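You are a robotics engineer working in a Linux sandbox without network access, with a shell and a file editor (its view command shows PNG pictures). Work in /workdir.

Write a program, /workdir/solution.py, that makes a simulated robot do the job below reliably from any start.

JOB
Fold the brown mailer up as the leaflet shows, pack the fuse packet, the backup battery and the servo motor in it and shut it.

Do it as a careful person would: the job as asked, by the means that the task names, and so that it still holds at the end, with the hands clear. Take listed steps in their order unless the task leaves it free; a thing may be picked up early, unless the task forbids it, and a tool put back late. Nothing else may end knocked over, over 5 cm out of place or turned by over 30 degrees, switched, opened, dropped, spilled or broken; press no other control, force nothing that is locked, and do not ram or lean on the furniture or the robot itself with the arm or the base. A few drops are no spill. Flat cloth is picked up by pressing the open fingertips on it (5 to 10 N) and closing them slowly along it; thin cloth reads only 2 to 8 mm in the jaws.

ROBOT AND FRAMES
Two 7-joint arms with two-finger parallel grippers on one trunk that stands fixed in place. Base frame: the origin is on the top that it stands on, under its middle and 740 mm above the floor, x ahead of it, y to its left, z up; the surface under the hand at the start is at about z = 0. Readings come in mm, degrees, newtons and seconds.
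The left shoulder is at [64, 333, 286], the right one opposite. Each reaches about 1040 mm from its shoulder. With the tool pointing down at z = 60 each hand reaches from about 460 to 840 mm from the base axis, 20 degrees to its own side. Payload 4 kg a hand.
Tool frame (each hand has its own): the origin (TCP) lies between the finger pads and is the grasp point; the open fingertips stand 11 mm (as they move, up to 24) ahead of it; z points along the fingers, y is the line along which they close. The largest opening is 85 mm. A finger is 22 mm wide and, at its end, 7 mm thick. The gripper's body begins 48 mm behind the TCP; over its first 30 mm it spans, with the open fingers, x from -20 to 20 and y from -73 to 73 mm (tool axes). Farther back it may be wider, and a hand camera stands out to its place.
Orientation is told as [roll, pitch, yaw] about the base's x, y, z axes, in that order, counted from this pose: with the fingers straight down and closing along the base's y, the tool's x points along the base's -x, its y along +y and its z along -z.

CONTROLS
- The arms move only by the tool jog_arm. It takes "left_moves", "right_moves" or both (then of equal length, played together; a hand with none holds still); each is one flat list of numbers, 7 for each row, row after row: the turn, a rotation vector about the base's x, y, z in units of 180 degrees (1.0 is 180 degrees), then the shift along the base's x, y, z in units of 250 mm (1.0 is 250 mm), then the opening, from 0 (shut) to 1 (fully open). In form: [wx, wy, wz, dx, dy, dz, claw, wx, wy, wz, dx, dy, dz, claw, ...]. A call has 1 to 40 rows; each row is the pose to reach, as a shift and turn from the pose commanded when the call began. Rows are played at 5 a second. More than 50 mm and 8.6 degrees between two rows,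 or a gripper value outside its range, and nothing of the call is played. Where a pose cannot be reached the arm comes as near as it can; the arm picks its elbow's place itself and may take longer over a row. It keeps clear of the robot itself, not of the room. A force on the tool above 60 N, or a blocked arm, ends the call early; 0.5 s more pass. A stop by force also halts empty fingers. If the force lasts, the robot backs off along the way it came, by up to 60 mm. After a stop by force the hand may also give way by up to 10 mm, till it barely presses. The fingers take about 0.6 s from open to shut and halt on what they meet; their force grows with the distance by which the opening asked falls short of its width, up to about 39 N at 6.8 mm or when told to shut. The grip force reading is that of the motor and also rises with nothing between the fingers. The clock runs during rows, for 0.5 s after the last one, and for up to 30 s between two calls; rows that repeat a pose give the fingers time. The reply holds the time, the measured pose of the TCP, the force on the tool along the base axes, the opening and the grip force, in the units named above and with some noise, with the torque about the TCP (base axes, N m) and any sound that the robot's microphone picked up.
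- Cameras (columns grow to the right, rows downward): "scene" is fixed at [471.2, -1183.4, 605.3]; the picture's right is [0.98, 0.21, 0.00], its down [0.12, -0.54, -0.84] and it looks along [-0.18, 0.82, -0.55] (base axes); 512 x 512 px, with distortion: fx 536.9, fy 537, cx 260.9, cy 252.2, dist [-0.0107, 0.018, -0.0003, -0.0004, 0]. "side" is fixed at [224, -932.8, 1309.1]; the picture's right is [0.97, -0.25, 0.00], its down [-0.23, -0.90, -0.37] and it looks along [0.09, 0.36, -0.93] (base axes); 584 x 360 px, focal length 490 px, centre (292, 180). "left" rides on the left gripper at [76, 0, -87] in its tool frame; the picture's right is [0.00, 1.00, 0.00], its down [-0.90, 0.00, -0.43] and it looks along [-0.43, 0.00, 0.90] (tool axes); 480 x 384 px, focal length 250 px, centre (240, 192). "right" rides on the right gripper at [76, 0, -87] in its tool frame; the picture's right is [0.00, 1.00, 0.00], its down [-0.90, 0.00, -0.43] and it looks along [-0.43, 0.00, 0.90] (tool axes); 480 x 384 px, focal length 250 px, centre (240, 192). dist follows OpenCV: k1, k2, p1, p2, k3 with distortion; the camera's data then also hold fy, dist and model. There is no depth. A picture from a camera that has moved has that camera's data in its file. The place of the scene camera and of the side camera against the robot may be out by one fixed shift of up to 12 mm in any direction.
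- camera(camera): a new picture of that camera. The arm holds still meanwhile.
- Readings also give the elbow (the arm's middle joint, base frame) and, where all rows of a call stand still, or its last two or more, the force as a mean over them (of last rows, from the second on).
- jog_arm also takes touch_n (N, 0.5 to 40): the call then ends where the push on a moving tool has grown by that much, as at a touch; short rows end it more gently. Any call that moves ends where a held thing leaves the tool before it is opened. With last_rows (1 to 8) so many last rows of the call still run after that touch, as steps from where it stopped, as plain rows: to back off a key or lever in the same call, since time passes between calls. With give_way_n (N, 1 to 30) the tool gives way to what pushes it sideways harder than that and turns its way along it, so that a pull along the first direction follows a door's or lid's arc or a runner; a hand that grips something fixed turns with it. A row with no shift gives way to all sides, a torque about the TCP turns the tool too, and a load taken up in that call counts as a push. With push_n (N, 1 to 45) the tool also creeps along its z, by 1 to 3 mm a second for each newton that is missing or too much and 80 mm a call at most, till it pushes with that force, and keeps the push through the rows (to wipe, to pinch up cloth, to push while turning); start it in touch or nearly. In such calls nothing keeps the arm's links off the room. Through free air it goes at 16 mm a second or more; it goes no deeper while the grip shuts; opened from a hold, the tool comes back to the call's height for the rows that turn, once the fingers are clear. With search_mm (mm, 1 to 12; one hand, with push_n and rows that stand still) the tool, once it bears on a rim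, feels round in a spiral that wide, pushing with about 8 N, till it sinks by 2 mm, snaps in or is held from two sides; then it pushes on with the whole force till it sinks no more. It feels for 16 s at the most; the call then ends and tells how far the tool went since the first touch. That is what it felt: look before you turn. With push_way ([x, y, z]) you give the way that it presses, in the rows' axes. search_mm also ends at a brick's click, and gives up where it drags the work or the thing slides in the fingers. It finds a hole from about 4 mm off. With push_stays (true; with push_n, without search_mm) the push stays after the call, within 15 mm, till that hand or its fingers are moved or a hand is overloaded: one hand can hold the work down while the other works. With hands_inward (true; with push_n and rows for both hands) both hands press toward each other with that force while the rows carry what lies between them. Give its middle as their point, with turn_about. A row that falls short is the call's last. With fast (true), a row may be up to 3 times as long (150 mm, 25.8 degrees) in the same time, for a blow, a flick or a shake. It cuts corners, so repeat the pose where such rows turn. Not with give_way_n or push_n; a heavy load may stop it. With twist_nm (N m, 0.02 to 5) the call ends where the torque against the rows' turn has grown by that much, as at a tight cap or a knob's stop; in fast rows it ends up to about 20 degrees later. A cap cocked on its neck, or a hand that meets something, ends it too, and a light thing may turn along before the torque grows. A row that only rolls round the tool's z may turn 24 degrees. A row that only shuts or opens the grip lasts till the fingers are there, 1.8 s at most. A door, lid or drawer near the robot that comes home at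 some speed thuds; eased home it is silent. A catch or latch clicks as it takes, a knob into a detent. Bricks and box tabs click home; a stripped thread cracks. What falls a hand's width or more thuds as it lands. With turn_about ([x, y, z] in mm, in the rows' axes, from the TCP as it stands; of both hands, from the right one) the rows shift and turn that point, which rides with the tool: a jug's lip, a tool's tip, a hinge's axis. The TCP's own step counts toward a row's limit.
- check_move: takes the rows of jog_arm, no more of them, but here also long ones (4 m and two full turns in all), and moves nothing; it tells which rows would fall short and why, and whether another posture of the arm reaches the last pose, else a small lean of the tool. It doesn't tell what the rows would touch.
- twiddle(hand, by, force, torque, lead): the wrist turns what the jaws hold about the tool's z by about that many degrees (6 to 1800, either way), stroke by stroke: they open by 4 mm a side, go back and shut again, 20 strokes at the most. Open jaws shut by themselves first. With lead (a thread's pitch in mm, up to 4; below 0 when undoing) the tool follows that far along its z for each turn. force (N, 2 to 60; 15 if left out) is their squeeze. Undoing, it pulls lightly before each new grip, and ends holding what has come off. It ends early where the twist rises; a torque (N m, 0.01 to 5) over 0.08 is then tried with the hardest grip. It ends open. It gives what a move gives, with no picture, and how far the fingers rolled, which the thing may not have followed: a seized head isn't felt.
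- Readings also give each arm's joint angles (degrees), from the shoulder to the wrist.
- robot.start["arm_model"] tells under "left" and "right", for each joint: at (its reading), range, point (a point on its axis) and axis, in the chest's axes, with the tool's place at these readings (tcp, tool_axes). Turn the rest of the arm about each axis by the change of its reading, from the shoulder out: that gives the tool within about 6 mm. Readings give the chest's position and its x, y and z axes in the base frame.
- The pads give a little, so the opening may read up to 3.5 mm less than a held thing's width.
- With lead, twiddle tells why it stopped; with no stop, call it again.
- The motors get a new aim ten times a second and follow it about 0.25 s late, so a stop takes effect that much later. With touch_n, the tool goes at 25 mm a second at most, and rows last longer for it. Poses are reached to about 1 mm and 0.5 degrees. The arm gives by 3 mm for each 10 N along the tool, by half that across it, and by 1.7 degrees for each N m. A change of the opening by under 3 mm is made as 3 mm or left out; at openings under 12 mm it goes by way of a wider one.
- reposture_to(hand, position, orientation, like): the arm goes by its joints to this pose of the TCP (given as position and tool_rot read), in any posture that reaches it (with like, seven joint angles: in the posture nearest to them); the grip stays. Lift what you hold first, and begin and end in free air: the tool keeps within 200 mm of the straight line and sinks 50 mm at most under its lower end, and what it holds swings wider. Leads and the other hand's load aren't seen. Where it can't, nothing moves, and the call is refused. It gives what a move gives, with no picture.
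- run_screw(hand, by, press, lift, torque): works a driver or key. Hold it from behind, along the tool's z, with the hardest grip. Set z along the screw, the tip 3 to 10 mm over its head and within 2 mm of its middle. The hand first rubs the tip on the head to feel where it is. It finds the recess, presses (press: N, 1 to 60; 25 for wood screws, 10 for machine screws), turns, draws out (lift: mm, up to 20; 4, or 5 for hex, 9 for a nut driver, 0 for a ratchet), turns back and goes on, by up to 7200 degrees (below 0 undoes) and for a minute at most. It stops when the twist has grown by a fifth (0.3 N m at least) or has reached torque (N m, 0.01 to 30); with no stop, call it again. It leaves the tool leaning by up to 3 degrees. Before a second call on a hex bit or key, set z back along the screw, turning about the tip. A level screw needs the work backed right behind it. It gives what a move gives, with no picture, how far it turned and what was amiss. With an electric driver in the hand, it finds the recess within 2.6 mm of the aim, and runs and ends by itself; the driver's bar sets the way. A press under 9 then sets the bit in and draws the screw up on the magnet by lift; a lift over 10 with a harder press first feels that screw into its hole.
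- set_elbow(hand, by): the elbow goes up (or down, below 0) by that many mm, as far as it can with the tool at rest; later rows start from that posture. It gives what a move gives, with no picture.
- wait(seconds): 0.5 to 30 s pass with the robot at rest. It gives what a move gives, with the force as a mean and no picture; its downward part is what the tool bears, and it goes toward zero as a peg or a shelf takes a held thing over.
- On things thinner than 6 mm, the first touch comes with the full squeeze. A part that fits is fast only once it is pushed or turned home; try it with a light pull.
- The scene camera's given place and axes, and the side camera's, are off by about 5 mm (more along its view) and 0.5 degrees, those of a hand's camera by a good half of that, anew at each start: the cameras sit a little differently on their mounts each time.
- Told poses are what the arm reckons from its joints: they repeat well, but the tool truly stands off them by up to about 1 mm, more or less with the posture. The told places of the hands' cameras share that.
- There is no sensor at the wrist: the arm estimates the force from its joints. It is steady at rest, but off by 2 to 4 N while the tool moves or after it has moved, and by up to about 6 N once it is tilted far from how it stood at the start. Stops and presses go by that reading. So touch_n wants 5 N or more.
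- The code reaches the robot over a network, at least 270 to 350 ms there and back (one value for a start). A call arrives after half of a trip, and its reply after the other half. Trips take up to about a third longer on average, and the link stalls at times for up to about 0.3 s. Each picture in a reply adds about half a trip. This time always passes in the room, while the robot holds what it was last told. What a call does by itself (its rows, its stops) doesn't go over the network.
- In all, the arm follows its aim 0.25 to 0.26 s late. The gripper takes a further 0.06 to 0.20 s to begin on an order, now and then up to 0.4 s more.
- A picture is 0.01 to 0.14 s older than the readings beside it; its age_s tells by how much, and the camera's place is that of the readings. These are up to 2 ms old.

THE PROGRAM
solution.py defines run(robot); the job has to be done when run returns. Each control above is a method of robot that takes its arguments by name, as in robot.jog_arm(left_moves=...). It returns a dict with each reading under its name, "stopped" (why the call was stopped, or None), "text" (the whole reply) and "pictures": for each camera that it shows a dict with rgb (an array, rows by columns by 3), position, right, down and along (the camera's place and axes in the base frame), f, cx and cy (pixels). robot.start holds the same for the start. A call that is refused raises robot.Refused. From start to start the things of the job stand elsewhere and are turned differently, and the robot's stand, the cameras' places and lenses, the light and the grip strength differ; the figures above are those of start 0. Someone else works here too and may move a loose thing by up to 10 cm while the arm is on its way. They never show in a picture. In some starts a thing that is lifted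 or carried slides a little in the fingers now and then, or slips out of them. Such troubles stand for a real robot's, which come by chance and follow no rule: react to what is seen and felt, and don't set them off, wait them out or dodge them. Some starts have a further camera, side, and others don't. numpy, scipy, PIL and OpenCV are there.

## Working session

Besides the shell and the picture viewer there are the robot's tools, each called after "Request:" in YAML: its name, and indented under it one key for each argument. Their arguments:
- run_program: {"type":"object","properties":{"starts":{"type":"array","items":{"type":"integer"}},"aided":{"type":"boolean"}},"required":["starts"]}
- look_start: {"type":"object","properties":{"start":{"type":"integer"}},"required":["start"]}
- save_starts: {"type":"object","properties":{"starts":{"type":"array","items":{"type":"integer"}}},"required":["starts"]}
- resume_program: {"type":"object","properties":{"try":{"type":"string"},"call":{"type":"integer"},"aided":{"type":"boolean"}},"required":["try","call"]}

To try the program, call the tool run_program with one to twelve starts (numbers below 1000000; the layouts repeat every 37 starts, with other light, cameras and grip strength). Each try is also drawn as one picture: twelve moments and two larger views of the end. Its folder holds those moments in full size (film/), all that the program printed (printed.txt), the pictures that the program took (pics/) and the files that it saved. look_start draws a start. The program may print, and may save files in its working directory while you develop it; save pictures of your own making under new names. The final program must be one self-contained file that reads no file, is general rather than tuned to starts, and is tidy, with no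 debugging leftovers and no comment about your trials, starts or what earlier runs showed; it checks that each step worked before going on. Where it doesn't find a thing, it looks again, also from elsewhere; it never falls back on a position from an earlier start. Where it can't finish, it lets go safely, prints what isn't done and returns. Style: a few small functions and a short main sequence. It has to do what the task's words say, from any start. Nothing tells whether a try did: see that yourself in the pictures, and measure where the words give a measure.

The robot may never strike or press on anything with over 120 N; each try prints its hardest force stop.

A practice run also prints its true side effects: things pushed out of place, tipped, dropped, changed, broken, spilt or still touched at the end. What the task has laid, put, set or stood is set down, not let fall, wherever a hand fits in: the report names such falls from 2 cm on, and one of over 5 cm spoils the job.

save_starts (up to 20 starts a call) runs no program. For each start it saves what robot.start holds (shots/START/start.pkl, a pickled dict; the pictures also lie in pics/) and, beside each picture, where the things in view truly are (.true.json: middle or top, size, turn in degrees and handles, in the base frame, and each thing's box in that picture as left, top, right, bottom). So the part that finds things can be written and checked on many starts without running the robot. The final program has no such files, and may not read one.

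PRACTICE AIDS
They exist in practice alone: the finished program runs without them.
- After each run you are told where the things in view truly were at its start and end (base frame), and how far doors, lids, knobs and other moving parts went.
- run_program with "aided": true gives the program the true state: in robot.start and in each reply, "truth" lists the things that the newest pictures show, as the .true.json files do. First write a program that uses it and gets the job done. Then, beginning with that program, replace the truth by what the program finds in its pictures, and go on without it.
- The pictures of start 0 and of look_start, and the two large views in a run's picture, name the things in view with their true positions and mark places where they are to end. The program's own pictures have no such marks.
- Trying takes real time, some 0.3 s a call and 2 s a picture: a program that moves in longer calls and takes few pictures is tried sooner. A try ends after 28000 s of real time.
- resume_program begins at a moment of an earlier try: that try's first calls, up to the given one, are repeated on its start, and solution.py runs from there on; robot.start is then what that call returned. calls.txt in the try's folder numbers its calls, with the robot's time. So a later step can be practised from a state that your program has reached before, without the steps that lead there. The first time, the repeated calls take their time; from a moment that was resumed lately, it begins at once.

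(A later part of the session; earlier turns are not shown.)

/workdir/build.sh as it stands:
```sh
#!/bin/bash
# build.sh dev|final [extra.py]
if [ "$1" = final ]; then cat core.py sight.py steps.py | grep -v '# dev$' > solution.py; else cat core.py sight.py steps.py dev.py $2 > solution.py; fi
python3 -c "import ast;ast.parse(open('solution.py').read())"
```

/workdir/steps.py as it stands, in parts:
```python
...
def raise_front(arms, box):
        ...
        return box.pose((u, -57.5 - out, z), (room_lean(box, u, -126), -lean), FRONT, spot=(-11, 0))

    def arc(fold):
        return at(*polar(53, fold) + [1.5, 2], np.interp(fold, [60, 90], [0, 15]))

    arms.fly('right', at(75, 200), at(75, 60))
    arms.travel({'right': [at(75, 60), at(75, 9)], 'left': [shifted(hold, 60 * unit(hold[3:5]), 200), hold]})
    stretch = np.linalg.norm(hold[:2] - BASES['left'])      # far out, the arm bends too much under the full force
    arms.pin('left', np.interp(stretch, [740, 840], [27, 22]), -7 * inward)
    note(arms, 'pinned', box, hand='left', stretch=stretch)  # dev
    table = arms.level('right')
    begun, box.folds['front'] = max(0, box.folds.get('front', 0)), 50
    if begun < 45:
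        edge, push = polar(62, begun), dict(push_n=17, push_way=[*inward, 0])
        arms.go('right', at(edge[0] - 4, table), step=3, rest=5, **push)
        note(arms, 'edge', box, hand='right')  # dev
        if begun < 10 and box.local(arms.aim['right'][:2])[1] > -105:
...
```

```bash
cd /workdir && sed -n 420,830p old/final2.py
```

```text
        if mount:
            views[0].mount[:] = x[3:10]
    return *unpack(x, creases), np.sum(plain & (abs(misfit(x)) < 1.5)) / max(len(plain), 100)


def find_snag(view, box, xy, half=150):
    """Where a coloured cloth that lies partly on the flat mailer, within half of xy, can be held beside it."""
    shades = np.log(view.rgb)
    coloured = (np.ptp(shades, axis=2) > .35) * (view.card < .1) * view.clear * (view.rgb.max(axis=2) > .15)
    cloth, card = (view.plan(mask, xy, half, z=3) > .5 for mask in (coloured, view.covered(shape(box, {}))))
    overlap = np.argwhere(cloth & card)
    spots = np.argwhere((distance_transform_edt(cloth) > 9) & (distance_transform_edt(~card) > 22))
    if len(overlap) > 100 and len(spots):
        return xy - half + min(spots, key=lambda spot: np.linalg.norm(spot - overlap.mean(axis=0)))[::-1]


# What the top of each thing looks like round the spot where it is gripped, as patches: colour, weight,
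# size and middle. The servo is gripped beside its shaft.
LOOKS = {'fuse packet': [('red', 2, (62, 13), (0, 11.5)), ('red', -1, (74, 25), (0, 11.5)),
                         ('dark', 1.6, (29, 9), (0, -12)), ('dark', -.8, (58, 9), (0, -12)),
                         ('card', -.5, (58, 20), (0, -7))],
         'backup battery': [('green', 1.5, (52, 33), (0, 0)), ('green', -2, (41, 19), (0, 0)),
                            ('green', -.5, (64, 45), (0, 0))],
         'servo motor': [('blue', 2, (31, 23), (-9, -5)), ('blue', -1, (45, 37), (-9, -5)),
                         ('black', .6, (36, 9), (-9, 12.5)), ('black', -.6, (36, 9), (-9, -22.5))]}
CORNERS = np.array([(-.5, -.5), (.5, -.5), (.5, .5), (-.5, .5)])


def find_thing(view, name, xy, half=130, top=17):
    """How well a thing's top shows within half of xy, from 0 to 1, and where, with u along its length."""
    step = half / 130
    r, g, b = np.moveaxis(np.log(view.rgb), -1, 0)
    colours = {'red': ramp(r - 2 * g + b, .06, .22) * ramp(r - b, 0, .1), 'green': ramp(g - np.maximum(r, b), .05, .25),
               'blue': ramp(b - r, .25, .6) * ramp(b - g, .1, .25), 'dark': ramp(g, -.1, -.7),
               'black': ramp(b, -.6, -1), 'card': view.card}
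    seen = view.clear * ramp(view.rgb.max(axis=2), .08, .14)
    plans = {colour: view.plan(colours[colour] * seen, xy, half, top, step) for colour, *_ in LOOKS[name]}
    size, best = int(42 / step), (0, None)
    for yaw in range(0, 360, 3):
        grid = Frame(0, 0, yaw).local(np.mgrid[-size:size + 1, -size:size + 1].T * step)
        patterns = dict.fromkeys(plans, 0)
        for colour, weight, extent, middle in LOOKS[name]:
            inside = ramp(abs(grid - middle) - np.divide(extent, 2), step / 2, -step / 2).prod(axis=2)
            patterns[colour] = patterns[colour] + weight * np.float32(inside)
        match = sum(cv2.matchTemplate(plans[colour], patterns[colour], cv2.TM_CCORR) for colour in plans)
        _, score, _, at = cv2.minMaxLoc(match / sum(p[p > 0].sum() for p in patterns.values()))
        if score > best[0]:
            best = score, Frame(*(xy + (np.add(at, size)) * step - half), yaw)
    return best


# ---------------------------------------------------------------- finding the work

BENCH = Frame(0, 0, -45)                # u runs along the bench's front edge, v toward the leaflet
RESTS = {'left': BENCH.pose((170, 90, 280), (-10, 0), RIGHTWARD),
         'right': BENCH.pose((620, -90, 300), camera=RIGHTWARD)}
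LOOKOUTS = [BENCH.pose((620, -90, 330), (0, -15), BACK), BENCH.pose((600, -70, 170), camera=RIGHTWARD),
            BENCH.pose((560, -30, 330), (0, 15), FRONT)]
READY_JOINTS = {'left': [76, 8, 0, 100, 6, 64, -33], 'right': [-30, 7, 0, 96, 0, 77, -15]}
# Where the mailer is put so that both hands can reach what is to be folded next.
FOR_BACK, FOR_SIDES, FOR_LID = Frame(272, -456, -70), Frame(385, -335, -55), Frame(412, -298, -50)
CLUTTER = 265                           # the bench's u up to which the mailer might catch on other things
STRIP = 800                             # the bench's u of the strip that the folding leaves free


class Mailer(Frame):
    """Where the mailer lies, and how far its creases are folded."""

    def __init__(self, place):
        super().__init__(*place.xy, place.yaw)
        self.folds = {}

    def put(self, place):
        self.xy, self.yaw = place.xy, place.yaw

    def nudge(self, u, v):
        self.xy = self.world([u, v])

    def off(self, place):
        """About how far its ends are from where they would be at place."""
        return np.linalg.norm(place.xy - self.xy) + 2 * abs(wrap(place.yaw - self.yaw))


def get_ready(arms):
    """Brings both arms to rest, in the posture that the steps begin from."""
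    with suppress(Unfinished):          # a wrist that has flipped over may fall a little short
        arms.travel({hand: [at_least(arms.aim[hand], 280), pose] for hand, pose in RESTS.items()})
    for hand, joints in READY_JOINTS.items():
        with suppress(arms.robot.Refused):
            arms.repose(hand, joints)


def survey(arms):
    """Finds the flat mailer, and measures by it how the right camera sits on its mount."""
    for attempt in range(3):
        arms.mounts['right'][:] = 0
        views = [arms.view('right', raised(pose, 25 * attempt)) for pose in LOOKOUTS]
        guess = search(views[-1], Frame(*BENCH.world([480, -70]), 0), {}, range(0, 360, 5))
        place, _, share = fit(views, guess, {}, mount=True)
        if share > .7:
            return Mailer(place), views
    raise Unfinished('the flat mailer was not found')


def measure(view, box, creases, held):
    """The best fit of the mailer to a view: where it is expected, near there or, unless it is held, anywhere."""
    best = None, None, 0
    for turns in (range(-6, 7, 3), None, range(-45, 46, 3))[:2 if held else 3]:
        place, folds = search(view, box, box.folds, turns) if turns else box, dict(box.folds)
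        for crease in creases:
            folds[crease] = scan(view, place, folds, crease)
        best = max(best, fit([view], place, folds, creases), key=lambda found: found[2])
        if best[2] > .7:
            break
    return best


def inspect(arms, box, viewpoint, creases=(), hand='right', held=False):
    """Measures the named creases and, unless a hand holds it, the mailer's place, seen from viewpoint(box)."""
    for attempt in range(4):
        view = arms.view(hand, raised(viewpoint(box), 50 * (attempt % 2)))
        place, folds, share = measure(view, box, creases, held)
        if share < .5:
            continue
        moved, box.folds = box.off(place), folds
        if not held:
            box.put(place)
        if held or moved < 30:
            return view
    raise Unfinished('the mailer does not look as it should')


def confirm(arms, box, hand, viewpoint, crease, fold, sprung):
    """Tells whether a flap, seen from viewpoint, has stayed at about that fold."""
    view = arms.view(hand, viewpoint)
    box.folds[crease] = fold
    if not looks_folded(view, box, crease, sprung):
        box.folds[crease] = 0
    return box.folds[crease] > 0


def room_lean(box, u, v):
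    """A lean along the mailer that keeps the right wrist off its own base."""
    base = box.local(BASES['right'])
    return np.interp(np.hypot(u - base[0], v - base[1]), [200, 290], [20, 0]) * np.sign(u - base[0])


def over_base(box):
    return box.pose((80, -10, 160), (room_lean(box, 80, -10), 0), RIGHTWARD)


def beside_lid(box):
    return box.pose((140, -30, 160), camera=RIGHTWARD)


def beside_wall(box, side):
    return box.pose((side * 180, 10, 150), (side * 15, 0), FRONT + side * 65)


def over_wing(box, side):
    return box.pose((side * 92 - 57, -10, 205), camera=RIGHTWARD)


def across_lid(box):
    return box.pose((130, 15, 225), (35, 0), RIGHTWARD)


def before_box(box):
    return box.pose((0, -45, 140), (0, -12))


def into_box(box):
    return box.pose((0, -15, 130), (0, -12))


# ---------------------------------------------------------------- holding and moving the mailer

def pinch(arms, hand, grip):
    """Shuts the jaws on a standing wall."""
    arms.go(hand, grip)
    if not 1.5 < arms.gap(hand) < 5:
        raise Unfinished('the jaws missed the wall')


def slide(arms, box, goal):
    """Moves the mailer over the bench by its front wall: first away from the clutter, then round to goal."""
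    def grip(frame, z, claw):
        return frame.pose((65, -57.5, z), (room_lean(frame, 65, -57.5), 0), RIGHTWARD, claw)

    def on_the_way(share):
        frame = Frame(*drawn + (goal.xy - drawn) * min(1, share * max(1, abs(turn) / 60)), box.yaw + turn * share)
        short = CLUTTER - BENCH.local(np.vstack(shape(frame, box.folds)))[:, 0].min()
        return Frame(*frame.xy + BENCH.way(max(0, short), 0), frame.yaw)

    turn = wrap(goal.yaw - box.yaw)
    drawn = BENCH.world([BENCH.local(goal.xy)[0], BENCH.local(box.xy)[1]])
    way = [on_the_way(share) for share in np.linspace(0, 1, int(abs(turn) // 6) + 2)]
    arms.fly('right', grip(box, 95, .6), grip(box, 38, .6))
    pinch(arms, 'right', grip(box, 38, 0))
    arms.go('right', *[grip(frame, 38, 0) for frame in way], step=25)
    arms.go('right', grip(goal, 38, .4))
    arms.fly('right', grip(goal, 100, .4))
    box.put(goal)


def bring(arms, box, goal, viewpoint, creases=()):
    """Makes sure that the mailer lies at goal, and measures how it lies there."""
    for _ in range(3):
        inspect(arms, box, viewpoint, creases)
        if box.off(goal) < 18:
            return
        slide(arms, box, goal)
    raise Unfinished('the mailer could not be moved')


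@contextmanager
def front_held(arms, box, side, u):
    """The hand of that side holds the mailer by its front wall meanwhile."""
    hand = SIDES[side]

    def grip(z, claw):
        return box.pose((side * (u + (z - 38) * .4), -57.5, z), (side * 22, 0), RIGHTWARD, claw)

    arms.fly(hand, grip(130, .5), grip(38, .5))
    pinch(arms, hand, grip(38, 0))
    sprung, box.folds['front'] = box.folds['front'], 90
    yield
    box.folds['front'] = sprung
    aside = box.pose((side * 190, -40, 140), (side * 20, 0), RIGHTWARD)
    arms.fly(hand, grip(38, .5), grip(38, .5), grip(130, .5), aside)


# ---------------------------------------------------------------- the three things

# Each thing's length and width, the opening that takes it, and its u in the box.
THINGS = {'fuse packet': (62, 36, 50, -52), 'backup battery': (52, 33, 47, 52), 'servo motor': (54, 35, 52, 0)}


def locate(arms, name, views=()):
    """Where a thing lies: by the views, else by new ones from the lookouts."""
    for pose in (None, *LOOKOUTS[::-1], raised(LOOKOUTS[1], 160)):
        if pose is not None:
            views = [arms.view('right', at_least(arms.aim['right'], 300), at_least(pose, 300), pose)]
        score, place = max((find_thing(view, name, BENCH.world([640, -30]), 300) for view in views),
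                           key=lambda found: found[0], default=(0, None))
        if score > .5:
            return place
    raise Unfinished(f'the {name} was not found')


def thing_grip(place, z, gap):
    """The jaws across a thing's width, with the camera turned away from the leaflet."""
    heading = BENCH.yaw - 50 + wrap(place.yaw - BENCH.yaw + 50, 180)
    return Frame(*place.xy, heading + 90).pose((0, 0, z), (0, -12), FRONT, gap / 85)


def sight(arms, name, place):
    """Brings the right hand over a thing, and follows it if it has been moved."""
    for _ in range(5):
        view = arms.view('right', thing_grip(place, 120, 0))
        score, seen = find_thing(view, name, place.xy)
        if score > .45 and np.linalg.norm(seen.xy - place.xy) < 30:
            return seen
        place = seen if score > .45 else locate(arms, name)
    raise Unfinished(f'the {name} was not found')


def holds(arms, name):
    return abs(arms.gap('right') - THINGS[name][1]) < 7.5


def pick_up(arms, name, place):
    """Takes a thing in the right hand's jaws, and tells where it lay."""
    _, width, opening, _ = THINGS[name]
    for _ in range(4):
        place = sight(arms, name, place)
        arms.fly('right', thing_grip(place, 80, opening), thing_grip(place, 32, opening))
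        if not arms.go('right', thing_grip(place, 6.5, opening), step=5, touch_n=8):
            arms.go('right', thing_grip(place, 6.5, width - 10), rest=2)
            if holds(arms, name):
                return place
            arms.go('right', thing_grip(place, 6.5, opening), rest=1)
        arms.fly('right', thing_grip(place, 60, opening))
    raise Unfinished(f'the {name} could not be picked up')


def set_down(arms, name, way, descent):
    """Carries the held thing along way and lowers it along descent until it bears. If it meets something
    too soon it is taken back to where it lay. Tells whether it was set down where it should."""
    def carry(poses, **options):
        if holds(arms, name):
            arms.go('right', *[with_claw(pose, (width - 10) / 85) for pose in poses], loaded=True, **options)

    width, origin = THINGS[name][1], arms.aim['right']
    carry(way)
    carry(descent, step=5, touch_n=6)
    arrived = holds(arms, name) and arms.aim['right'][2] < 30
    if not arrived:
        carry([at_least(arms.aim['right'], way[-1][2]), *way[::-1], raised(origin, 20)])
        carry([raised(origin, -6)], step=5, touch_n=6)
    free = with_claw(raised(arms.aim['right'], .5), (arms.gap('right') + 8) / 85)
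    arms.go('right', free, rest=2)
    arms.fly('right', *[with_claw(pose, free[6]) for pose in descent[-2::-1] if arrived], at_least(free, 100), step=25)
    return arrived


def in_the_way(name, place):
    corners = BENCH.local(place.world(CORNERS * THINGS[name][:2]))
    return corners[:, 0].min() < STRIP - 32


def free_spot(name, places):
    """The place on the free strip that is nearest to a thing and clear of the others."""
    spots = [BENCH.world([STRIP, v]) for v in range(-205, 151, 5)]
    others = [place.xy for other, place in places.items() if other != name]
    spots = [xy for xy in spots if np.linalg.norm(others - xy, axis=1).min() >= 85]
    return Frame(*min(spots, key=lambda xy: np.linalg.norm(xy - places[name].xy)), BENCH.yaw - 90)


def make_room(arms, places, views):
    """Notes where the things lie, and sets those aside that lie where the mailer needs room."""
    for _ in range(3):
        places.update({name: locate(arms, name, views) for name in THINGS})
        strays = [name for name in THINGS if in_the_way(name, places[name])]
        if not strays:
            return True
        views.clear()
        for name in strays:
            places[name] = place = pick_up(arms, name, places[name])
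            places[name] = spot = free_spot(name, places)
            if not set_down(arms, name, [thing_grip(place, 32, 0), thing_grip(spot, 32, 0)], [thing_grip(spot, 0, 0)]):
                break
        views.append(arms.view('right', LOOKOUTS[2]))
    return False


def pack(arms, box, name, places):
    """Sets a thing down in its part of the box, and tells whether it is seen there."""
    u = THINGS[name][3]

    def inside(z, share):
        pose = box.pose((u * share, min(0, 10 - z / 4), z), (0, -12))
        return swung(pose, pose[:3], box.way(0, 1), -16 * u / 52)

    def packed():
        score, seen = find_thing(inspect(arms, box, into_box), name, box.xy, top=20)
        return score > .4 and np.all(abs(box.local(seen.xy)) < [76, 44])

    if packed():
        return True
    places[name] = place = pick_up(arms, name, places[name])
    lift = 32 if box.local(place.xy)[0] > 200 else 90
    beside = [box.pose((170, -20, z), (0, -12)) for z in (lift, 90)]
    way = [thing_grip(place, lift, 0), *beside, inside(90, .6), inside(75, .7)]
    set_down(arms, name, way, [inside(60, .8), inside(24, 1), inside(3, 1)])
    return packed()


# ---------------------------------------------------------------- front and back wall

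def drag(arms, box, spot, way, force=12):
    """Drags the flat mailer about that way, by a fingertip on that spot of its base."""
    arms.fly('right', box.pose((*spot, 12), (room_lean(box, *spot), 0), RIGHTWARD))
    arms.touch('right')
    arms.go('right', arms.aim['right'], shifted(arms.aim['right'], 1.5 * way),
            step=6, rest=2, push_n=force, push_way=[0, 0, -1])
    box.put(Frame(*box.xy + way, box.yaw))
    arms.fly('right', raised(arms.aim['right'], 40))


def unsnag(arms, box):
    """If a cloth lies on the mailer, the left hand holds it while the right one draws the mailer out."""
    def snag():
        return find_snag(arms.view('left', RESTS['left']), box, BENCH.world([170, -20]))

    spot = snag()
    if spot is None:
        return True
    hold = Frame(*spot, BENCH.yaw).pose((0, 0, 14), (0, 15), RIGHTWARD)
    inspect(arms, box, over_base)
    arms.fly('left', raised(hold, 100), hold)
    arms.pin('left', 15)
    drag(arms, box, (0, 20), BENCH.way(65, 0), 20)
    arms.unpin('left', raised(hold, 100), RESTS['left'])
    inspect(arms, box, over_base)
    return snag() is None


def drag_clear(arms, box):
    """Drags the flat mailer along until its front ear can rise without meeting the right arm's base."""
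    for _ in range(6):
        inspect(arms, box, over_base, ['front'] if box.folds else [])
        u, v = box.local(BASES['right'])
        beside = max(-119.5 - v, v + 10, 0)
        short = np.sqrt(max(70 ** 2 - beside ** 2, 0)) + 148 - abs(u)
        if beside > 70 or short < 6:
            return
        drag(arms, box, (60, 0), box.way(-np.sign(u) * (short + 3), 0))
    raise Unfinished('the mailer could not be drawn clear of the arm')


def raise_front(arms, box):
    """The left hand holds the base down. The right one lifts the wall by friction on its edge,
    gets under it and folds it well past upright, for the card springs back."""
    drag_clear(arms, box)
    left, right, inward = unit(box.local(BASES['left'])), box.local(BASES['right']), box.way(0, 1)
    u = max((-70, -35, 35, 70), key=lambda u: 3 * min(np.hypot(u - right[0], 126 + right[1]), 290) - u * left[0])
    hold = box.pose((u + 45 * left[0], 35, 16), 35 * left, np.degrees(np.arctan2(left[1], left[0])) - 90)

    def at(out, z, lean=0):
        return box.pose((u, -57.5 - out, z), (room_lean(box, u, -126), -lean), FRONT, spot=(-11, 0))
```

```bash
cd /workdir && sed -n 830,1240p old/final2.py
```

```text
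        return box.pose((u, -57.5 - out, z), (room_lean(box, u, -126), -lean), FRONT, spot=(-11, 0))

    def arc(fold):
        return at(*polar(53, fold) + [1.5, 2], np.interp(fold, [60, 90], [0, 15]))

    arms.fly('right', at(75, 200), at(75, 60))
    arms.travel({'right': [at(75, 60), at(75, 9)], 'left': [shifted(hold, 60 * unit(hold[3:5]), 200), hold]})
    arms.pin('left', brace=-7 * inward)
    table = arms.level('right')
    begun, box.folds['front'] = max(0, box.folds.get('front', 0)), 50
    if begun < 45:
        edge, push = polar(62, begun), dict(push_n=17, push_way=[*inward, 0])
        arms.go('right', at(edge[0] - 4, table), step=3, rest=5, **push)
        if begun < 10 and box.local(arms.aim['right'][:2])[1] > -105:
            raise Unfinished('the fingers missed the edge')
        lift = [polar(62, fold) - edge for fold in np.arange(begun + 3, 61, 3)]
        arms.go('right', *[shifted(arms.aim['right'], -out * inward, z) for out, z in lift], **push)
    else:
        arms.go('right', at(45, 30), at(25, 45), step=12)
    arms.go('right', *map(arc, (*range(80, 141, 10), 143)), step=12)
    arms.wait(10)
    arms.fly('right', arc(115), arc(90), at(25, 55, 15), at(25, 95, 5), step=20)
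    arms.unpin('left', raised(hold, 70), FOR_BACK.pose((-280, 60, 150), (-30, 0), RIGHTWARD))
    box.folds.update({'front': 84, 'left front ear': -6, 'right front ear': -6})
    inspect(arms, box, over_base, ['front'])
    return box.folds['front'] > 68


def raise_back(arms, box):
    """The left hand holds the left wall down. The right one lifts the far edge of the tuck, swings
    back wall and lid up as one, and then folds the back wall's crease well past upright."""
    def pad(out, z, lean):
        return box.pose((-40, 57.5 + out, z), (0, lean), RIGHTWARD, .6, (0, -25.5))

    def tip(out, z, lean):
        return box.pose((-20, 57.5 + out, z), (0, lean), RIGHTWARD, 0, (0, 6))

    def edge(fold):
        radius, lean = np.interp(fold, [0, 10, 25], [225, 224, 219]), np.interp(fold, [22, 40], [8, 20])
        return pad(*polar(radius, fold) + [0, table], lean)

    def under(fold):
        lean, (out, z) = np.interp(fold, [60, 110], [25, 0]), polar(np.interp(fold, [15, 60], [224, 232]), fold)
        return pad(*[out, z] - polar(min(26, (z - table - 3) / np.cos(np.radians(lean))), 90 - lean), lean)

    def arc(fold):
        return tip(*polar(46, fold) + [1.5, 2], np.interp(fold, [110, 160], [30, 5]))

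    standing = box.folds.get('back', 0) > 30
    bring(arms, box, FOR_BACK, beside_lid if standing else over_base, ['front'])
    hold, near = box.pose((-140, -15, 20), (-35, 0), RIGHTWARD), box.pose((-250, 0, 70), (-35, 0), RIGHTWARD)
    arms.fly('left', near, raised(hold, 20), hold)
    arms.pin('left', brace=box.way(0, 3))
    if standing:
        arms.fly('right', raised(beside_lid(box), 120), tip(100, 280, 0))
    else:
        arms.fly('right', pad(200, 120, 8), pad(240, 30, 8), pad(240, 9, 8))
        table = arms.level('right')
        arms.go('right', pad(227, table, 8), step=3, rest=5, push_n=8, push_way=[*box.way(0, -1), 0])
        box.nudge(0, np.clip(box.local(arms.aim['right'][:2])[1] - 287, -4, 4))
        arms.go('right', *map(edge, (*np.arange(1, 11, 1.5), *range(13, 35, 3))), rest=2)
        arms.fly('right', pad(205, 115, 14), pad(228, 85, 14), pad(236, 50, 20), pad(234, table + 3, 25), step=20)
        arms.go('right', *map(under, (*range(2, 21, 3), *range(25, 46, 5), *range(51, 76, 6), *range(82, 111, 7))))
        arms.go('right', under(100), under(90), pad(0, 260, 10))
    arms.go('right', tip(150, 240, 25), tip(195, 170, 35), tip(175, 90, 40))
    arms.go('right', tip(120, 55, 40), tip(50, 46, 40), step=25)
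    arms.go('right', tip(1.5, 46, 38), step=20, turn=6)
    arms.go('right', *map(arc, (100, 110, 120, 130, 140, 150, 158, 164)), step=12)
    arms.wait(12)
    arms.go('right', arc(135), arc(115), arc(95), tip(20, 55, 35), tip(90, 90, 30), step=20)
    arms.unpin('left', raised(hold, 20), near)
    arms.fly('right', tip(100, 180, 20), tip(100, 280, 0), raised(beside_lid(box), 120))
    box.folds.update({'front': 80, 'back': 87, 'lid': 14, 'left back ear': -18, 'right back ear': -18})
    inspect(arms, box, beside_lid, ['back', 'lid'])
    return box.folds['back'] > 76


# ---------------------------------------------------------------- ears and side walls

LID_HINGE, LID_LENGTH = np.array([0, 59.7, 64.5]), 111.6


def lid_tilt(box):
    return box.folds['back'] + box.folds['lid'] - 90


def on_lid(box, pose):
    """A pose that is meant for an upright lid, for the lid as it leans."""
    return swung(pose, box.world(LID_HINGE), box.way(1, 0), lid_tilt(box))


def from_side(box, side, place, gap):
    """The jaws across the upright lid, reaching in from one side; the place is told from the lid's hinge."""
    lean = np.interp(place[0], [120, 170], [45, 28])
    return box.pose(LID_HINGE + np.multiply(place, [side, 1, 1]), (side * lean, 0), RIGHTWARD, gap / 85)


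def lean_lid(arms, box):
    """Pinches the lid from the side and bends it back, so that its wings are out of the side walls' way."""
    def grip(tilt, gap=0, u=65):
        hinge = box.world(LID_HINGE + [0, behind, 0])
        return swung(from_side(box, 1, (u, behind, 70), gap), hinge, box.way(1, 0), tilt)

    bring(arms, box, FOR_SIDES, beside_lid, ['back', 'lid'])
    tilt, behind = lid_tilt(box), polar(63, min(box.folds['back'], 86))[0]
    with front_held(arms, box, -1, 70):
        arms.fly('right', grip(tilt, 50, 170), grip(tilt, 50, 120), grip(tilt, 50))
        pinch(arms, 'right', grip(tilt))
        arms.go('right', *map(grip, np.linspace(tilt, -22, 8)), rest=20)
        arms.fly('right', grip(-14), grip(-7), grip(-7, 34), grip(-7, 34, 120), grip(-7, 34, 170), step=25)
    box.folds.update({'back': 79, 'lid': 0})
    inspect(arms, box, beside_lid, ['back', 'lid'])
    leans = lid_tilt(box) < 3
    if leans:
        box.folds['lid'] = 0
    return leans


def fold_ears(arms, box, side):
    """Folds both ears of one side in, well past square."""
    hand = SIDES[side]
    ears = [hand + ' front ear', hand + ' back ear']

    def at(u, v, z, out=35, inward=0):
        return box.pose((side * u, wall * v, z), (side * out, -wall * inward))

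    def arc(fold):
        c, s = polar(1, fold)
        off, radius = 1.5 + 11 * abs(c) + 6 * abs(s), np.interp(fold, [30, 90], [43, 38])
        return at(95 + radius * c + off * s, 59 - radius * s + off * c, np.interp(fold, [110, 145], [15, 10]),
                  np.interp(fold, [45, 90], [45, 38]) if wall > 0 else 35, np.interp(fold, [80, 150], [0, 20]))

    bring(arms, box, FOR_SIDES, beside_lid)
    with front_held(arms, box, -side, 70):
        for wall in (-1, 1):
            arms.fly(hand, *([at(175, 0, 30, 37), at(175, 95, 25, 37), at(140, 90, 15, 45)] if wall > 0
                             else [at(140, 90, 100), at(138, 90, 15)]))
            arms.go(hand, *map(arc, (*range(0, 91, 15), *range(100, 155, 10), 155)), step=20, rest=10)
            arms.fly(hand, arc(135), arc(110), arc(85), at(150, 10, 30, 38), step=20)
        box.folds.update(dict.fromkeys(ears, 82))
        inspect(arms, box, lambda box: beside_wall(box, side), ears, hand, held=True)
    return min(box.folds[ear] for ear in ears) > 55


class SideWall:
    """The poses and strokes with which a hand rolls a side wall over the ears and into its slots.
    Places are told by how far out from the wall's foot they are, and how high."""

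    def __init__(self, arms, box, side):
        self.arms, self.box, self.side, self.hand = arms, box, side, SIDES[side]

    def jaws(self, out, z, lean=0, gap=0, spot=0):
        side = self.side
        return self.box.pose((side * (98 + out), -18, z), (side * lean, 0), FRONT, gap / 85, (0, side * spot))

    def pad(self, out, z, lean=5, gap=51):
        return self.jaws(out, z, lean, gap, -gap / 2)

    def astride(self, z, gap):
        """Astride the wall, and leaning so far that the palm meets its rim before the fingertips meet the floor."""
        return self.box.pose((self.side * (100 - max(gap, 10) / 2), 34, z), (0, -42), FRONT, gap / 85)

    def go(self, *path, **options):
        self.arms.go(self.hand, *path, **options)

    def curl(self):
        """Lifts the inner wall by its edge and curls it up on its own crease. The jaws narrow meanwhile,
        so that the idle finger doesn't get behind the ears."""
        arms, pad = self.arms, self.pad
        push = dict(push_n=9, push_way=[*self.box.way(-self.side, 0), 0])
        arms.fly(self.hand, pad(142, 130), pad(142, 9))
        table = arms.level(self.hand)
        self.go(pad(128, table), step=3, rest=5, **push)
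        self.go(raised(arms.aim[self.hand], 24), step=3, **push)
        self.go(*[pad(*polar(63, fold) + [66, table - np.interp(fold, [25, 90], [0, 10])],
                      gap=np.interp(fold, [35, 65], [51, 28])) for fold in range(35, 96, 10)], step=10)

    def swing(self):
        """Pinches the inner wall, swings the outer one up by it, and lets it go where it stays."""
        def grip(fold, gap=0, along=30):
            lean = np.interp(fold, [38, 82], [0, 14])
            return self.jaws(*polar(69, fold) + polar(along, 90 + lean) + [0, 2], -lean, gap)

        self.go(grip(0, 22), step=15)
        pinch(self.arms, self.hand, grip(0))
        self.go(*map(grip, (*range(10, 81, 10), 84)), rest=8)
        self.go(*map(grip, (72, 60, 50, 40)), grip(40, 24), grip(40, 24))
        self.arms.fly(self.hand, grip(40, 24, 90), step=25)

    def gather(self):
        """One finger pushes the wall upright while the other turns the inner wall down over the ears.
        Tells whether all three layers are then between the jaws."""
        pad = self.pad
        self.arms.fly(self.hand, pad(140, 130, 20, 46), pad(140, 60, 42, 46), pad(115, 24, 42, 46), step=25)
        self.go(*[pad(out, z, 42, 46) for out, z in ((92, 25), (62, 39), (38, 49), (20, 52), (4, 52))], step=12)
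        self.go(pad(3, 46, 0, 49), pad(3, 31, 0, 39), pad(2, 19, 0, 26), step=8, turn=5)
        self.go(self.jaws(-3, 12), step=8, rest=3)
        return 7 < self.arms.gap(self.hand) < 14

    def latch(self):
        """Presses the rim down with the palm, so that the tabs click into their slots."""
        arms, astride = self.arms, self.astride
        self.go(self.pad(2, 12, 0, 15), self.pad(2, 12, 0, 15), astride(27, 15), step=12)
        self.go(astride(27, 8))
        pressed = shifted(astride(5, 8), self.box.way(-12 * (self.side < 0), -10))      # the arm gives aslant
        for _ in range(4):
            clicks = arms.clicks
            cut_short = arms.go(self.hand, pressed, step=4, rest=12, loaded=True, push_n=42, push_way=[0, 0, -1])
            if not cut_short or arms.clicks > clicks:
                break
        arms.aim[self.hand] = raised(arms.aim[self.hand], 0 if cut_short else -25)

    def leave(self):
        self.go(with_claw(self.arms.aim[self.hand], .55), rest=2)
        self.arms.fly(self.hand, self.jaws(-3, 45, 0, 47), step=15)
        self.arms.fly(self.hand, self.jaws(0, 120, 0, 47), self.jaws(90, 150, 20, 47), step=25)


def roll_wall(arms, box, side):
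    """Raises a side wall, turns its inner wall down over the ears and presses it home."""
    wall, hand = SideWall(arms, box, side), SIDES[side]
    creases = outer, _, inner = [f'{hand} {part}' for part in ('wall', 'rim', 'inner wall')]
    bring(arms, box, *((FOR_SIDES, beside_lid) if side > 0 else (FOR_LID, before_box)), [outer, inner])
    with front_held(arms, box, -side, 65):
        inspect(arms, box, lambda box: beside_wall(box, side), [outer, inner], hand, held=True)
        if box.folds[outer] < 25:
            if box.folds[inner] < 25:
                wall.curl()
            else:
                arms.fly(hand, wall.jaws(90, 130, 0, 70), wall.jaws(90, 32, 0, 70))
            box.folds[inner] = 46
            wall.swing()
        box.folds.update(zip(creases, (45, 25, 65)))
        if wall.gather():
            wall.latch()
        wall.leave()


def lock_wall(arms, box, side, clicks):
    """Tells whether the side wall's tabs have clicked into their slots, and it stands by itself."""
    def stands():
        unlocked, locked = box.folds, {**box.folds, **dict.fromkeys([*parts, 'front', 'back'], 90)}
        box.folds = locked
        view = inspect(arms, box, before_box)
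        box.folds = locked if looks_folded(view, box, parts[0], [55]) else unlocked
        return box.folds is locked

    parts = [f'{SIDES[side]} {part}' for part in ('wall', 'rim', 'inner wall', 'front ear', 'back ear')]
    if arms.clicks > clicks and stands():
        return True
    roll_wall(arms, box, side)
    return arms.clicks > clicks and stands()


# ---------------------------------------------------------------- the lid

def fold_wing(arms, box, side):
    """One finger backs the lid while the other folds the wing nearly flat on it."""
    hand = SIDES[side]
    wing = hand + ' wing'

    def jaws(u, front, back):
        return on_lid(box, from_side(box, side, (u, -(front + back) / 2, 48), front - back))

    bring(arms, box, FOR_LID, before_box)
    aside = box.pose((side * 180, -40, 205), (side * 15, 0), RIGHTWARD)
    arms.fly(hand, aside)
    with front_held(arms, box, -side, 45):
        arms.fly(hand, jaws(170, 40, -5), jaws(170, -28, -73), jaws(133, -28, -73))
        arms.go(hand, jaws(132, -5, -50), jaws(130, 18, -31), jaws(124, 35, -18), jaws(111, 43, -13),
                jaws(95, 42, -12), jaws(76, 33, -7), jaws(63, 19, -3), step=10)
        arms.go(hand, jaws(58, 8, -1.5), step=5, rest=15)
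        squeezed = arms.gap(hand) < 15
        arms.fly(hand, jaws(63, 20, -8), jaws(78, 36, -10), jaws(125, 36, -10), jaws(170, 40, -5), step=25)
        arms.fly(hand, *straighten(box, side))
        folded = confirm(arms, box, hand, over_wing(box, side), wing, 96, range(0, 51, 10))
        arms.fly(hand, aside)
    return squeezed and folded


def straighten(box, side):
    """A way up that bends the wrist back in the plane of its arm."""
    return [box.pose((side * 170, 20, 170), (side * 42, -side * 14), RIGHTWARD),
            box.pose((side * 170, 0, 200), (side * 14, -side * 4), RIGHTWARD)]


def fold_tuck(arms, box):
    """The left hand pinches the tuck from the side and rolls it forward."""
    crease = LID_HINGE + [0, 0, LID_LENGTH]

    def grip(fold, claw=0., u=60):
        pose = box.pose(crease + [-u, 0, 36], (-90, 0), RIGHTWARD, claw)
        return on_lid(box, swung(pose, box.world(crease), box.way(1, 0), fold))

    bring(arms, box, FOR_LID, before_box)
    with front_held(arms, box, 1, 45):
        arms.fly('left', box.pose((-130, 30, 215), (-43, 12), RIGHTWARD, .7), grip(0, .7, 105), grip(0, .7))
        arms.go('left', grip(0))
        arms.go('left', *map(grip, range(8, 129, 8)), rest=5)
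        arms.go('left', *map(grip, range(120, 70, -8)))
        arms.fly('left', grip(72, .3), grip(72, .3, 105), grip(60, .3, 150), *straighten(box, -1))
    arms.fly('right', box.pose((170, -30, 225), (20, 0), RIGHTWARD))
    folded = confirm(arms, box, 'right', across_lid(box), 'tuck', 68, [0])
    arms.fly('right', box.pose((150, -50, 200), (15, 0), RIGHTWARD))
    return folded


def shut_lid(arms, box):
    """The left hand holds the box down by its rim. The right one takes lid and tuck between its open
    fingers, so that the tuck enters behind the front wall, and then presses the lid home."""
    def point(along, under, tilt):
        c, s = polar(1, tilt)
        return LID_HINGE + [25, -along * s - under * c, along * c - under * s]

    def hook(tilt, behind=0):
        back = point(np.interp(tilt, [20, 55], [90, 62]), -1.5 - behind, tilt)
        _, v, z = back - point(99.9, 33, tilt)
        gap = np.hypot(v, z)
        return box.pose(back, (0, -np.degrees(np.arctan2(z, v))), RIGHTWARD, gap / 85, (0, -gap / 2))

    def press(along, tilt, lean=0, gap=50):
        return box.pose(point(along, -1.5, tilt), (0, -lean), RIGHTWARD, gap / 85, (0, -gap / 2))

    bring(arms, box, FOR_LID, before_box if lid_tilt(box) < 10 else across_lid)
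    aside, tilt = box.pose((-170, 0, 130), (-22, 0), -155), round(lid_tilt(box))
    arms.fly('left', aside, box.pose((-104, 15, 74), (-22, 0), -155))
    arms.pin('left', 20)
    box.folds.update({'back': 90, 'lid': 90, 'tuck': 90})
    if tilt < 55:
        arms.fly('right', raised(beside_lid(box), 80), raised(hook(tilt, 15), 75), step=30)
        arms.go('right', hook(tilt, 15), hook(tilt + 4), step=15)
        arms.go('right', *map(hook, (*range(tilt + 9, 56, 5), 58, 61, 64, 67)))
        arms.go('right', press(70, 69, 8, 70), press(82, 74, 0, 60), press(90, 79), step=6)
    else:
        arms.fly('right', raised(press(90, 50), 60), press(90, 50))
    arms.go('right', press(95, 85), press(95, 91), press(95, 95), step=3.5, rest=10)
    flush = arms.measured('right')[2] < 67
    arms.fly('right', press(95, 85), press(95, 50), step=8)
    arms.unpin('left', aside, RESTS['left'])
    view = inspect(arms, box, across_lid, ['lid'])
    box.folds['lid'] = scan(view, box, {**box.folds, 'lid': 90}, 'lid')
    return flush and lid_tilt(box) > 82


# ---------------------------------------------------------------- the job

def clear_hands(arms):
    """Lets go, draws both hands back along their fingers, and takes them up and away."""
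    def let_go(hand):
        pose = with_claw(raised(arms.measured(hand), 3), min(1, (arms.gap(hand) + 15) / 85))
        arms.go(hand, pose, rest=2)
        way = -tool_of(pose)[1][:, 2] * np.interp(pose[2], [150, 250], [90, 0])
        arms.fly(hand, shifted(pose, way[:2], way[2]), step=25)

    def withdraw(hand):
        arms.fly(hand, at_least(arms.aim[hand], 260), step=25)
        arms.fly(hand, RESTS[hand])

    for action in (let_go, withdraw, withdraw):
        for hand in ('right', 'left'):
            with suppress(Unfinished, arms.robot.Refused):
                action(hand)


def insist(what, step, arms, *arguments):
    """Does a step until its own check passes."""
    reason = 'its check kept failing'
    for _ in range(5):
        try:
            if step(arms, *arguments):
                return
        except (Unfinished, arms.robot.Refused) as trouble:
            reason = trouble
            clear_hands(arms)
            get_ready(arms)
    raise Unfinished(f'{what}, and what follows ({reason})')


def do_job(arms):
    get_ready(arms)
    box, views = survey(arms)
    places = {}
    insist('setting the things aside', make_room, arms, places, views)
    insist('freeing the mailer', unsnag, arms, box)
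    insist('raising the front wall', raise_front, arms, box)
    insist('raising the back wall', raise_back, arms, box)
    insist('leaning the lid back', lean_lid, arms, box)
    for side in (-1, 1):
        insist(f'folding the {SIDES[side]} ears', fold_ears, arms, box, side)
    for side in (1, -1):
        insist(f'locking the {SIDES[side]} wall', lock_wall, arms, box, side, arms.clicks)
    for name in THINGS:
        insist(f'packing the {name}', pack, arms, box, name, places)
    get_ready(arms)
    insist('folding the right wing', fold_wing, arms, box, 1)
    insist('folding the tuck', fold_tuck, arms, box)
    insist('folding the left wing', fold_wing, arms, box, -1)
    insist('shutting the lid', shut_lid, arms, box)


def run(robot):
    arms = Arms(robot)
    try:
        do_job(arms)
    except (Unfinished, robot.Refused) as trouble:
        print('Not done:', trouble)
    clear_hands(arms)
```

```bash
cd /workdir && sed -i 's/\[740, 840\], \[27, 22\]/[740, 840], [27, 23]/' steps.py && ./build.sh final && diff solution.py old/final2.py; cp solution.py old/final3.py; ./build.sh dev; cat dev.py | head -80; cat sm.sh
```

```text
837,838c837
<     stretch = np.linalg.norm(hold[:2] - BASES['left'])      # far out, the arm bends too much under the full force
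<     arms.pin('left', np.interp(stretch, [740, 840], [27, 23]), -7 * inward)
---
>     arms.pin('left', brace=-7 * inward)


import pickle, os
np.set_printoptions(precision=1, suppress=True, linewidth=200)
LOG = []; TRUTH = {}; SHORTS = []
def log(*a):
    LOG.append(' '.join(map(str, a)))
    if os.environ.get('FAKE'): return
    open('log.txt', 'a').write(LOG[-1] + '\n')
SHORT = lambda n: ''.join(w[0] for w in n.split()).upper() if n.count(' ') > 1 else n.split()[0]
class Logged:
    def __init__(s, r): s.r = r; s.start = r.start; s.Refused = r.Refused; s.n = 0; s.truth = r.start.get('truth'); s.clock = r.start['clock']
    def __getattr__(s, name):
        f = getattr(s.r, name)
        def call(**k):
            rep = f(**k); s.n += 1; s.truth = rep.get('truth'); s.clock = rep.get('clock', s.clock)
            if 'left_elbow' in rep and not os.environ.get('FAKE'): open('joints.txt', 'a').write('%d %s\n' % (s.n, ' '.join('%s %s' % (np.round(rep[h + '_joint angles']).astype(int).tolist(), np.round(rep[h + '_elbow']).astype(int).tolist()) for h in ('left', 'right'))))
            extra = [l for l in rep['text'].split('\n') if l and not l.startswith(('clock', 'left_', 'right_', 'chest', 'left joints', 'right joints', 'stops so far'))]
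            if extra and name != 'camera' and not ('touch_n' in k and 'changed by as much' in rep['text'] and len(extra) == 1): log('   #%d %s' % (s.n, name), [e[:170] for e in extra])
            return rep
        return call
def note(arms, tag, place=None, hand=None, view=None, guess=None, creases=None, **values):
    T = {x['name']: x for x in (arms.robot.truth or [])}; s = '#%d t%.0f %s' % (arms.robot.n, arms.robot.clock, tag)
    t = T.get(values.get('name', 'brown mailer'))
    if t and place is not None: s += ' err%s' % np.r_[place.local(t['centre'][:2]), wrap(t['yaw'] - place.yaw, 180)].round(1) + (' tilt %s' % t['tilt'] if t.get('tilt') else '')
    elif place is not None: s += ' at%s' % np.r_[place.xy, place.yaw].round(1)
    s += ' ' + ' '.join('%s=%s' % (k, v if isinstance(v, str) else np.round(v, 2)) for k, v in values.items())
    if 'name' not in values: s += ' | ' + ' '.join('%s=%.0f' % (SHORT(n[13:]), x['now']) for n, x in sorted(T.items()) if n.startswith('brown mailer ') and abs(x.get('now', 0)) > 1.5)
    if hand:
        F = np.array(arms.reply[hand + '_ft_force'], float); F[:2] = F[:2] @ spin(place.yaw)
        s += ' | %s %s F%s gap %s J3 %.0f' % (hand[0], place.local(arms.measured(hand)[:3]).round(0).astype(int), F.round(0).astype(int), arms.gap(hand), arms.reply[hand + '_joint angles'][2])
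        o = 'left' if hand == 'right' else 'right'
        if tag in ('edge', 'curl', 'upright', 'press', 'latched'): s += ' o%s' % place.local(arms.measured(o)[:3]).round(0).astype(int)
    log(s)
    if view is not None and not os.environ.get('FAKE'):
        pickle.dump(dict(pic=view.picture, mount=view.mount.copy(), truth=arms.robot.truth, tag=tag, creases=creases, values=values, place=place and (*place.xy, place.yaw),
                         guess=guess and (*guess.xy, guess.yaw), folds=guess and dict(guess.folds)), open('v%03d.pkl' % arms.robot.n, 'wb'))
def finish(arms): log('end')

def resumed(arms, folds, shift=(0, 0), mount=None):
    t = [x for x in arms.robot.start['truth'] if x['name'] == 'brown mailer'][0]
    box = Mailer(Frame(*t['centre'][:2], t['yaw'])); box.nudge(*shift); box.folds = dict(folds)
    if mount is not None: arms.mounts['right'][:] = mount
    return box
EARS = {'front': 90, 'back': 82, 'lid': 10, 'left front ear': 82, 'left back ear': 80, 'right front ear': 82, 'right back ear': 80}
python3 sm.py $1
```

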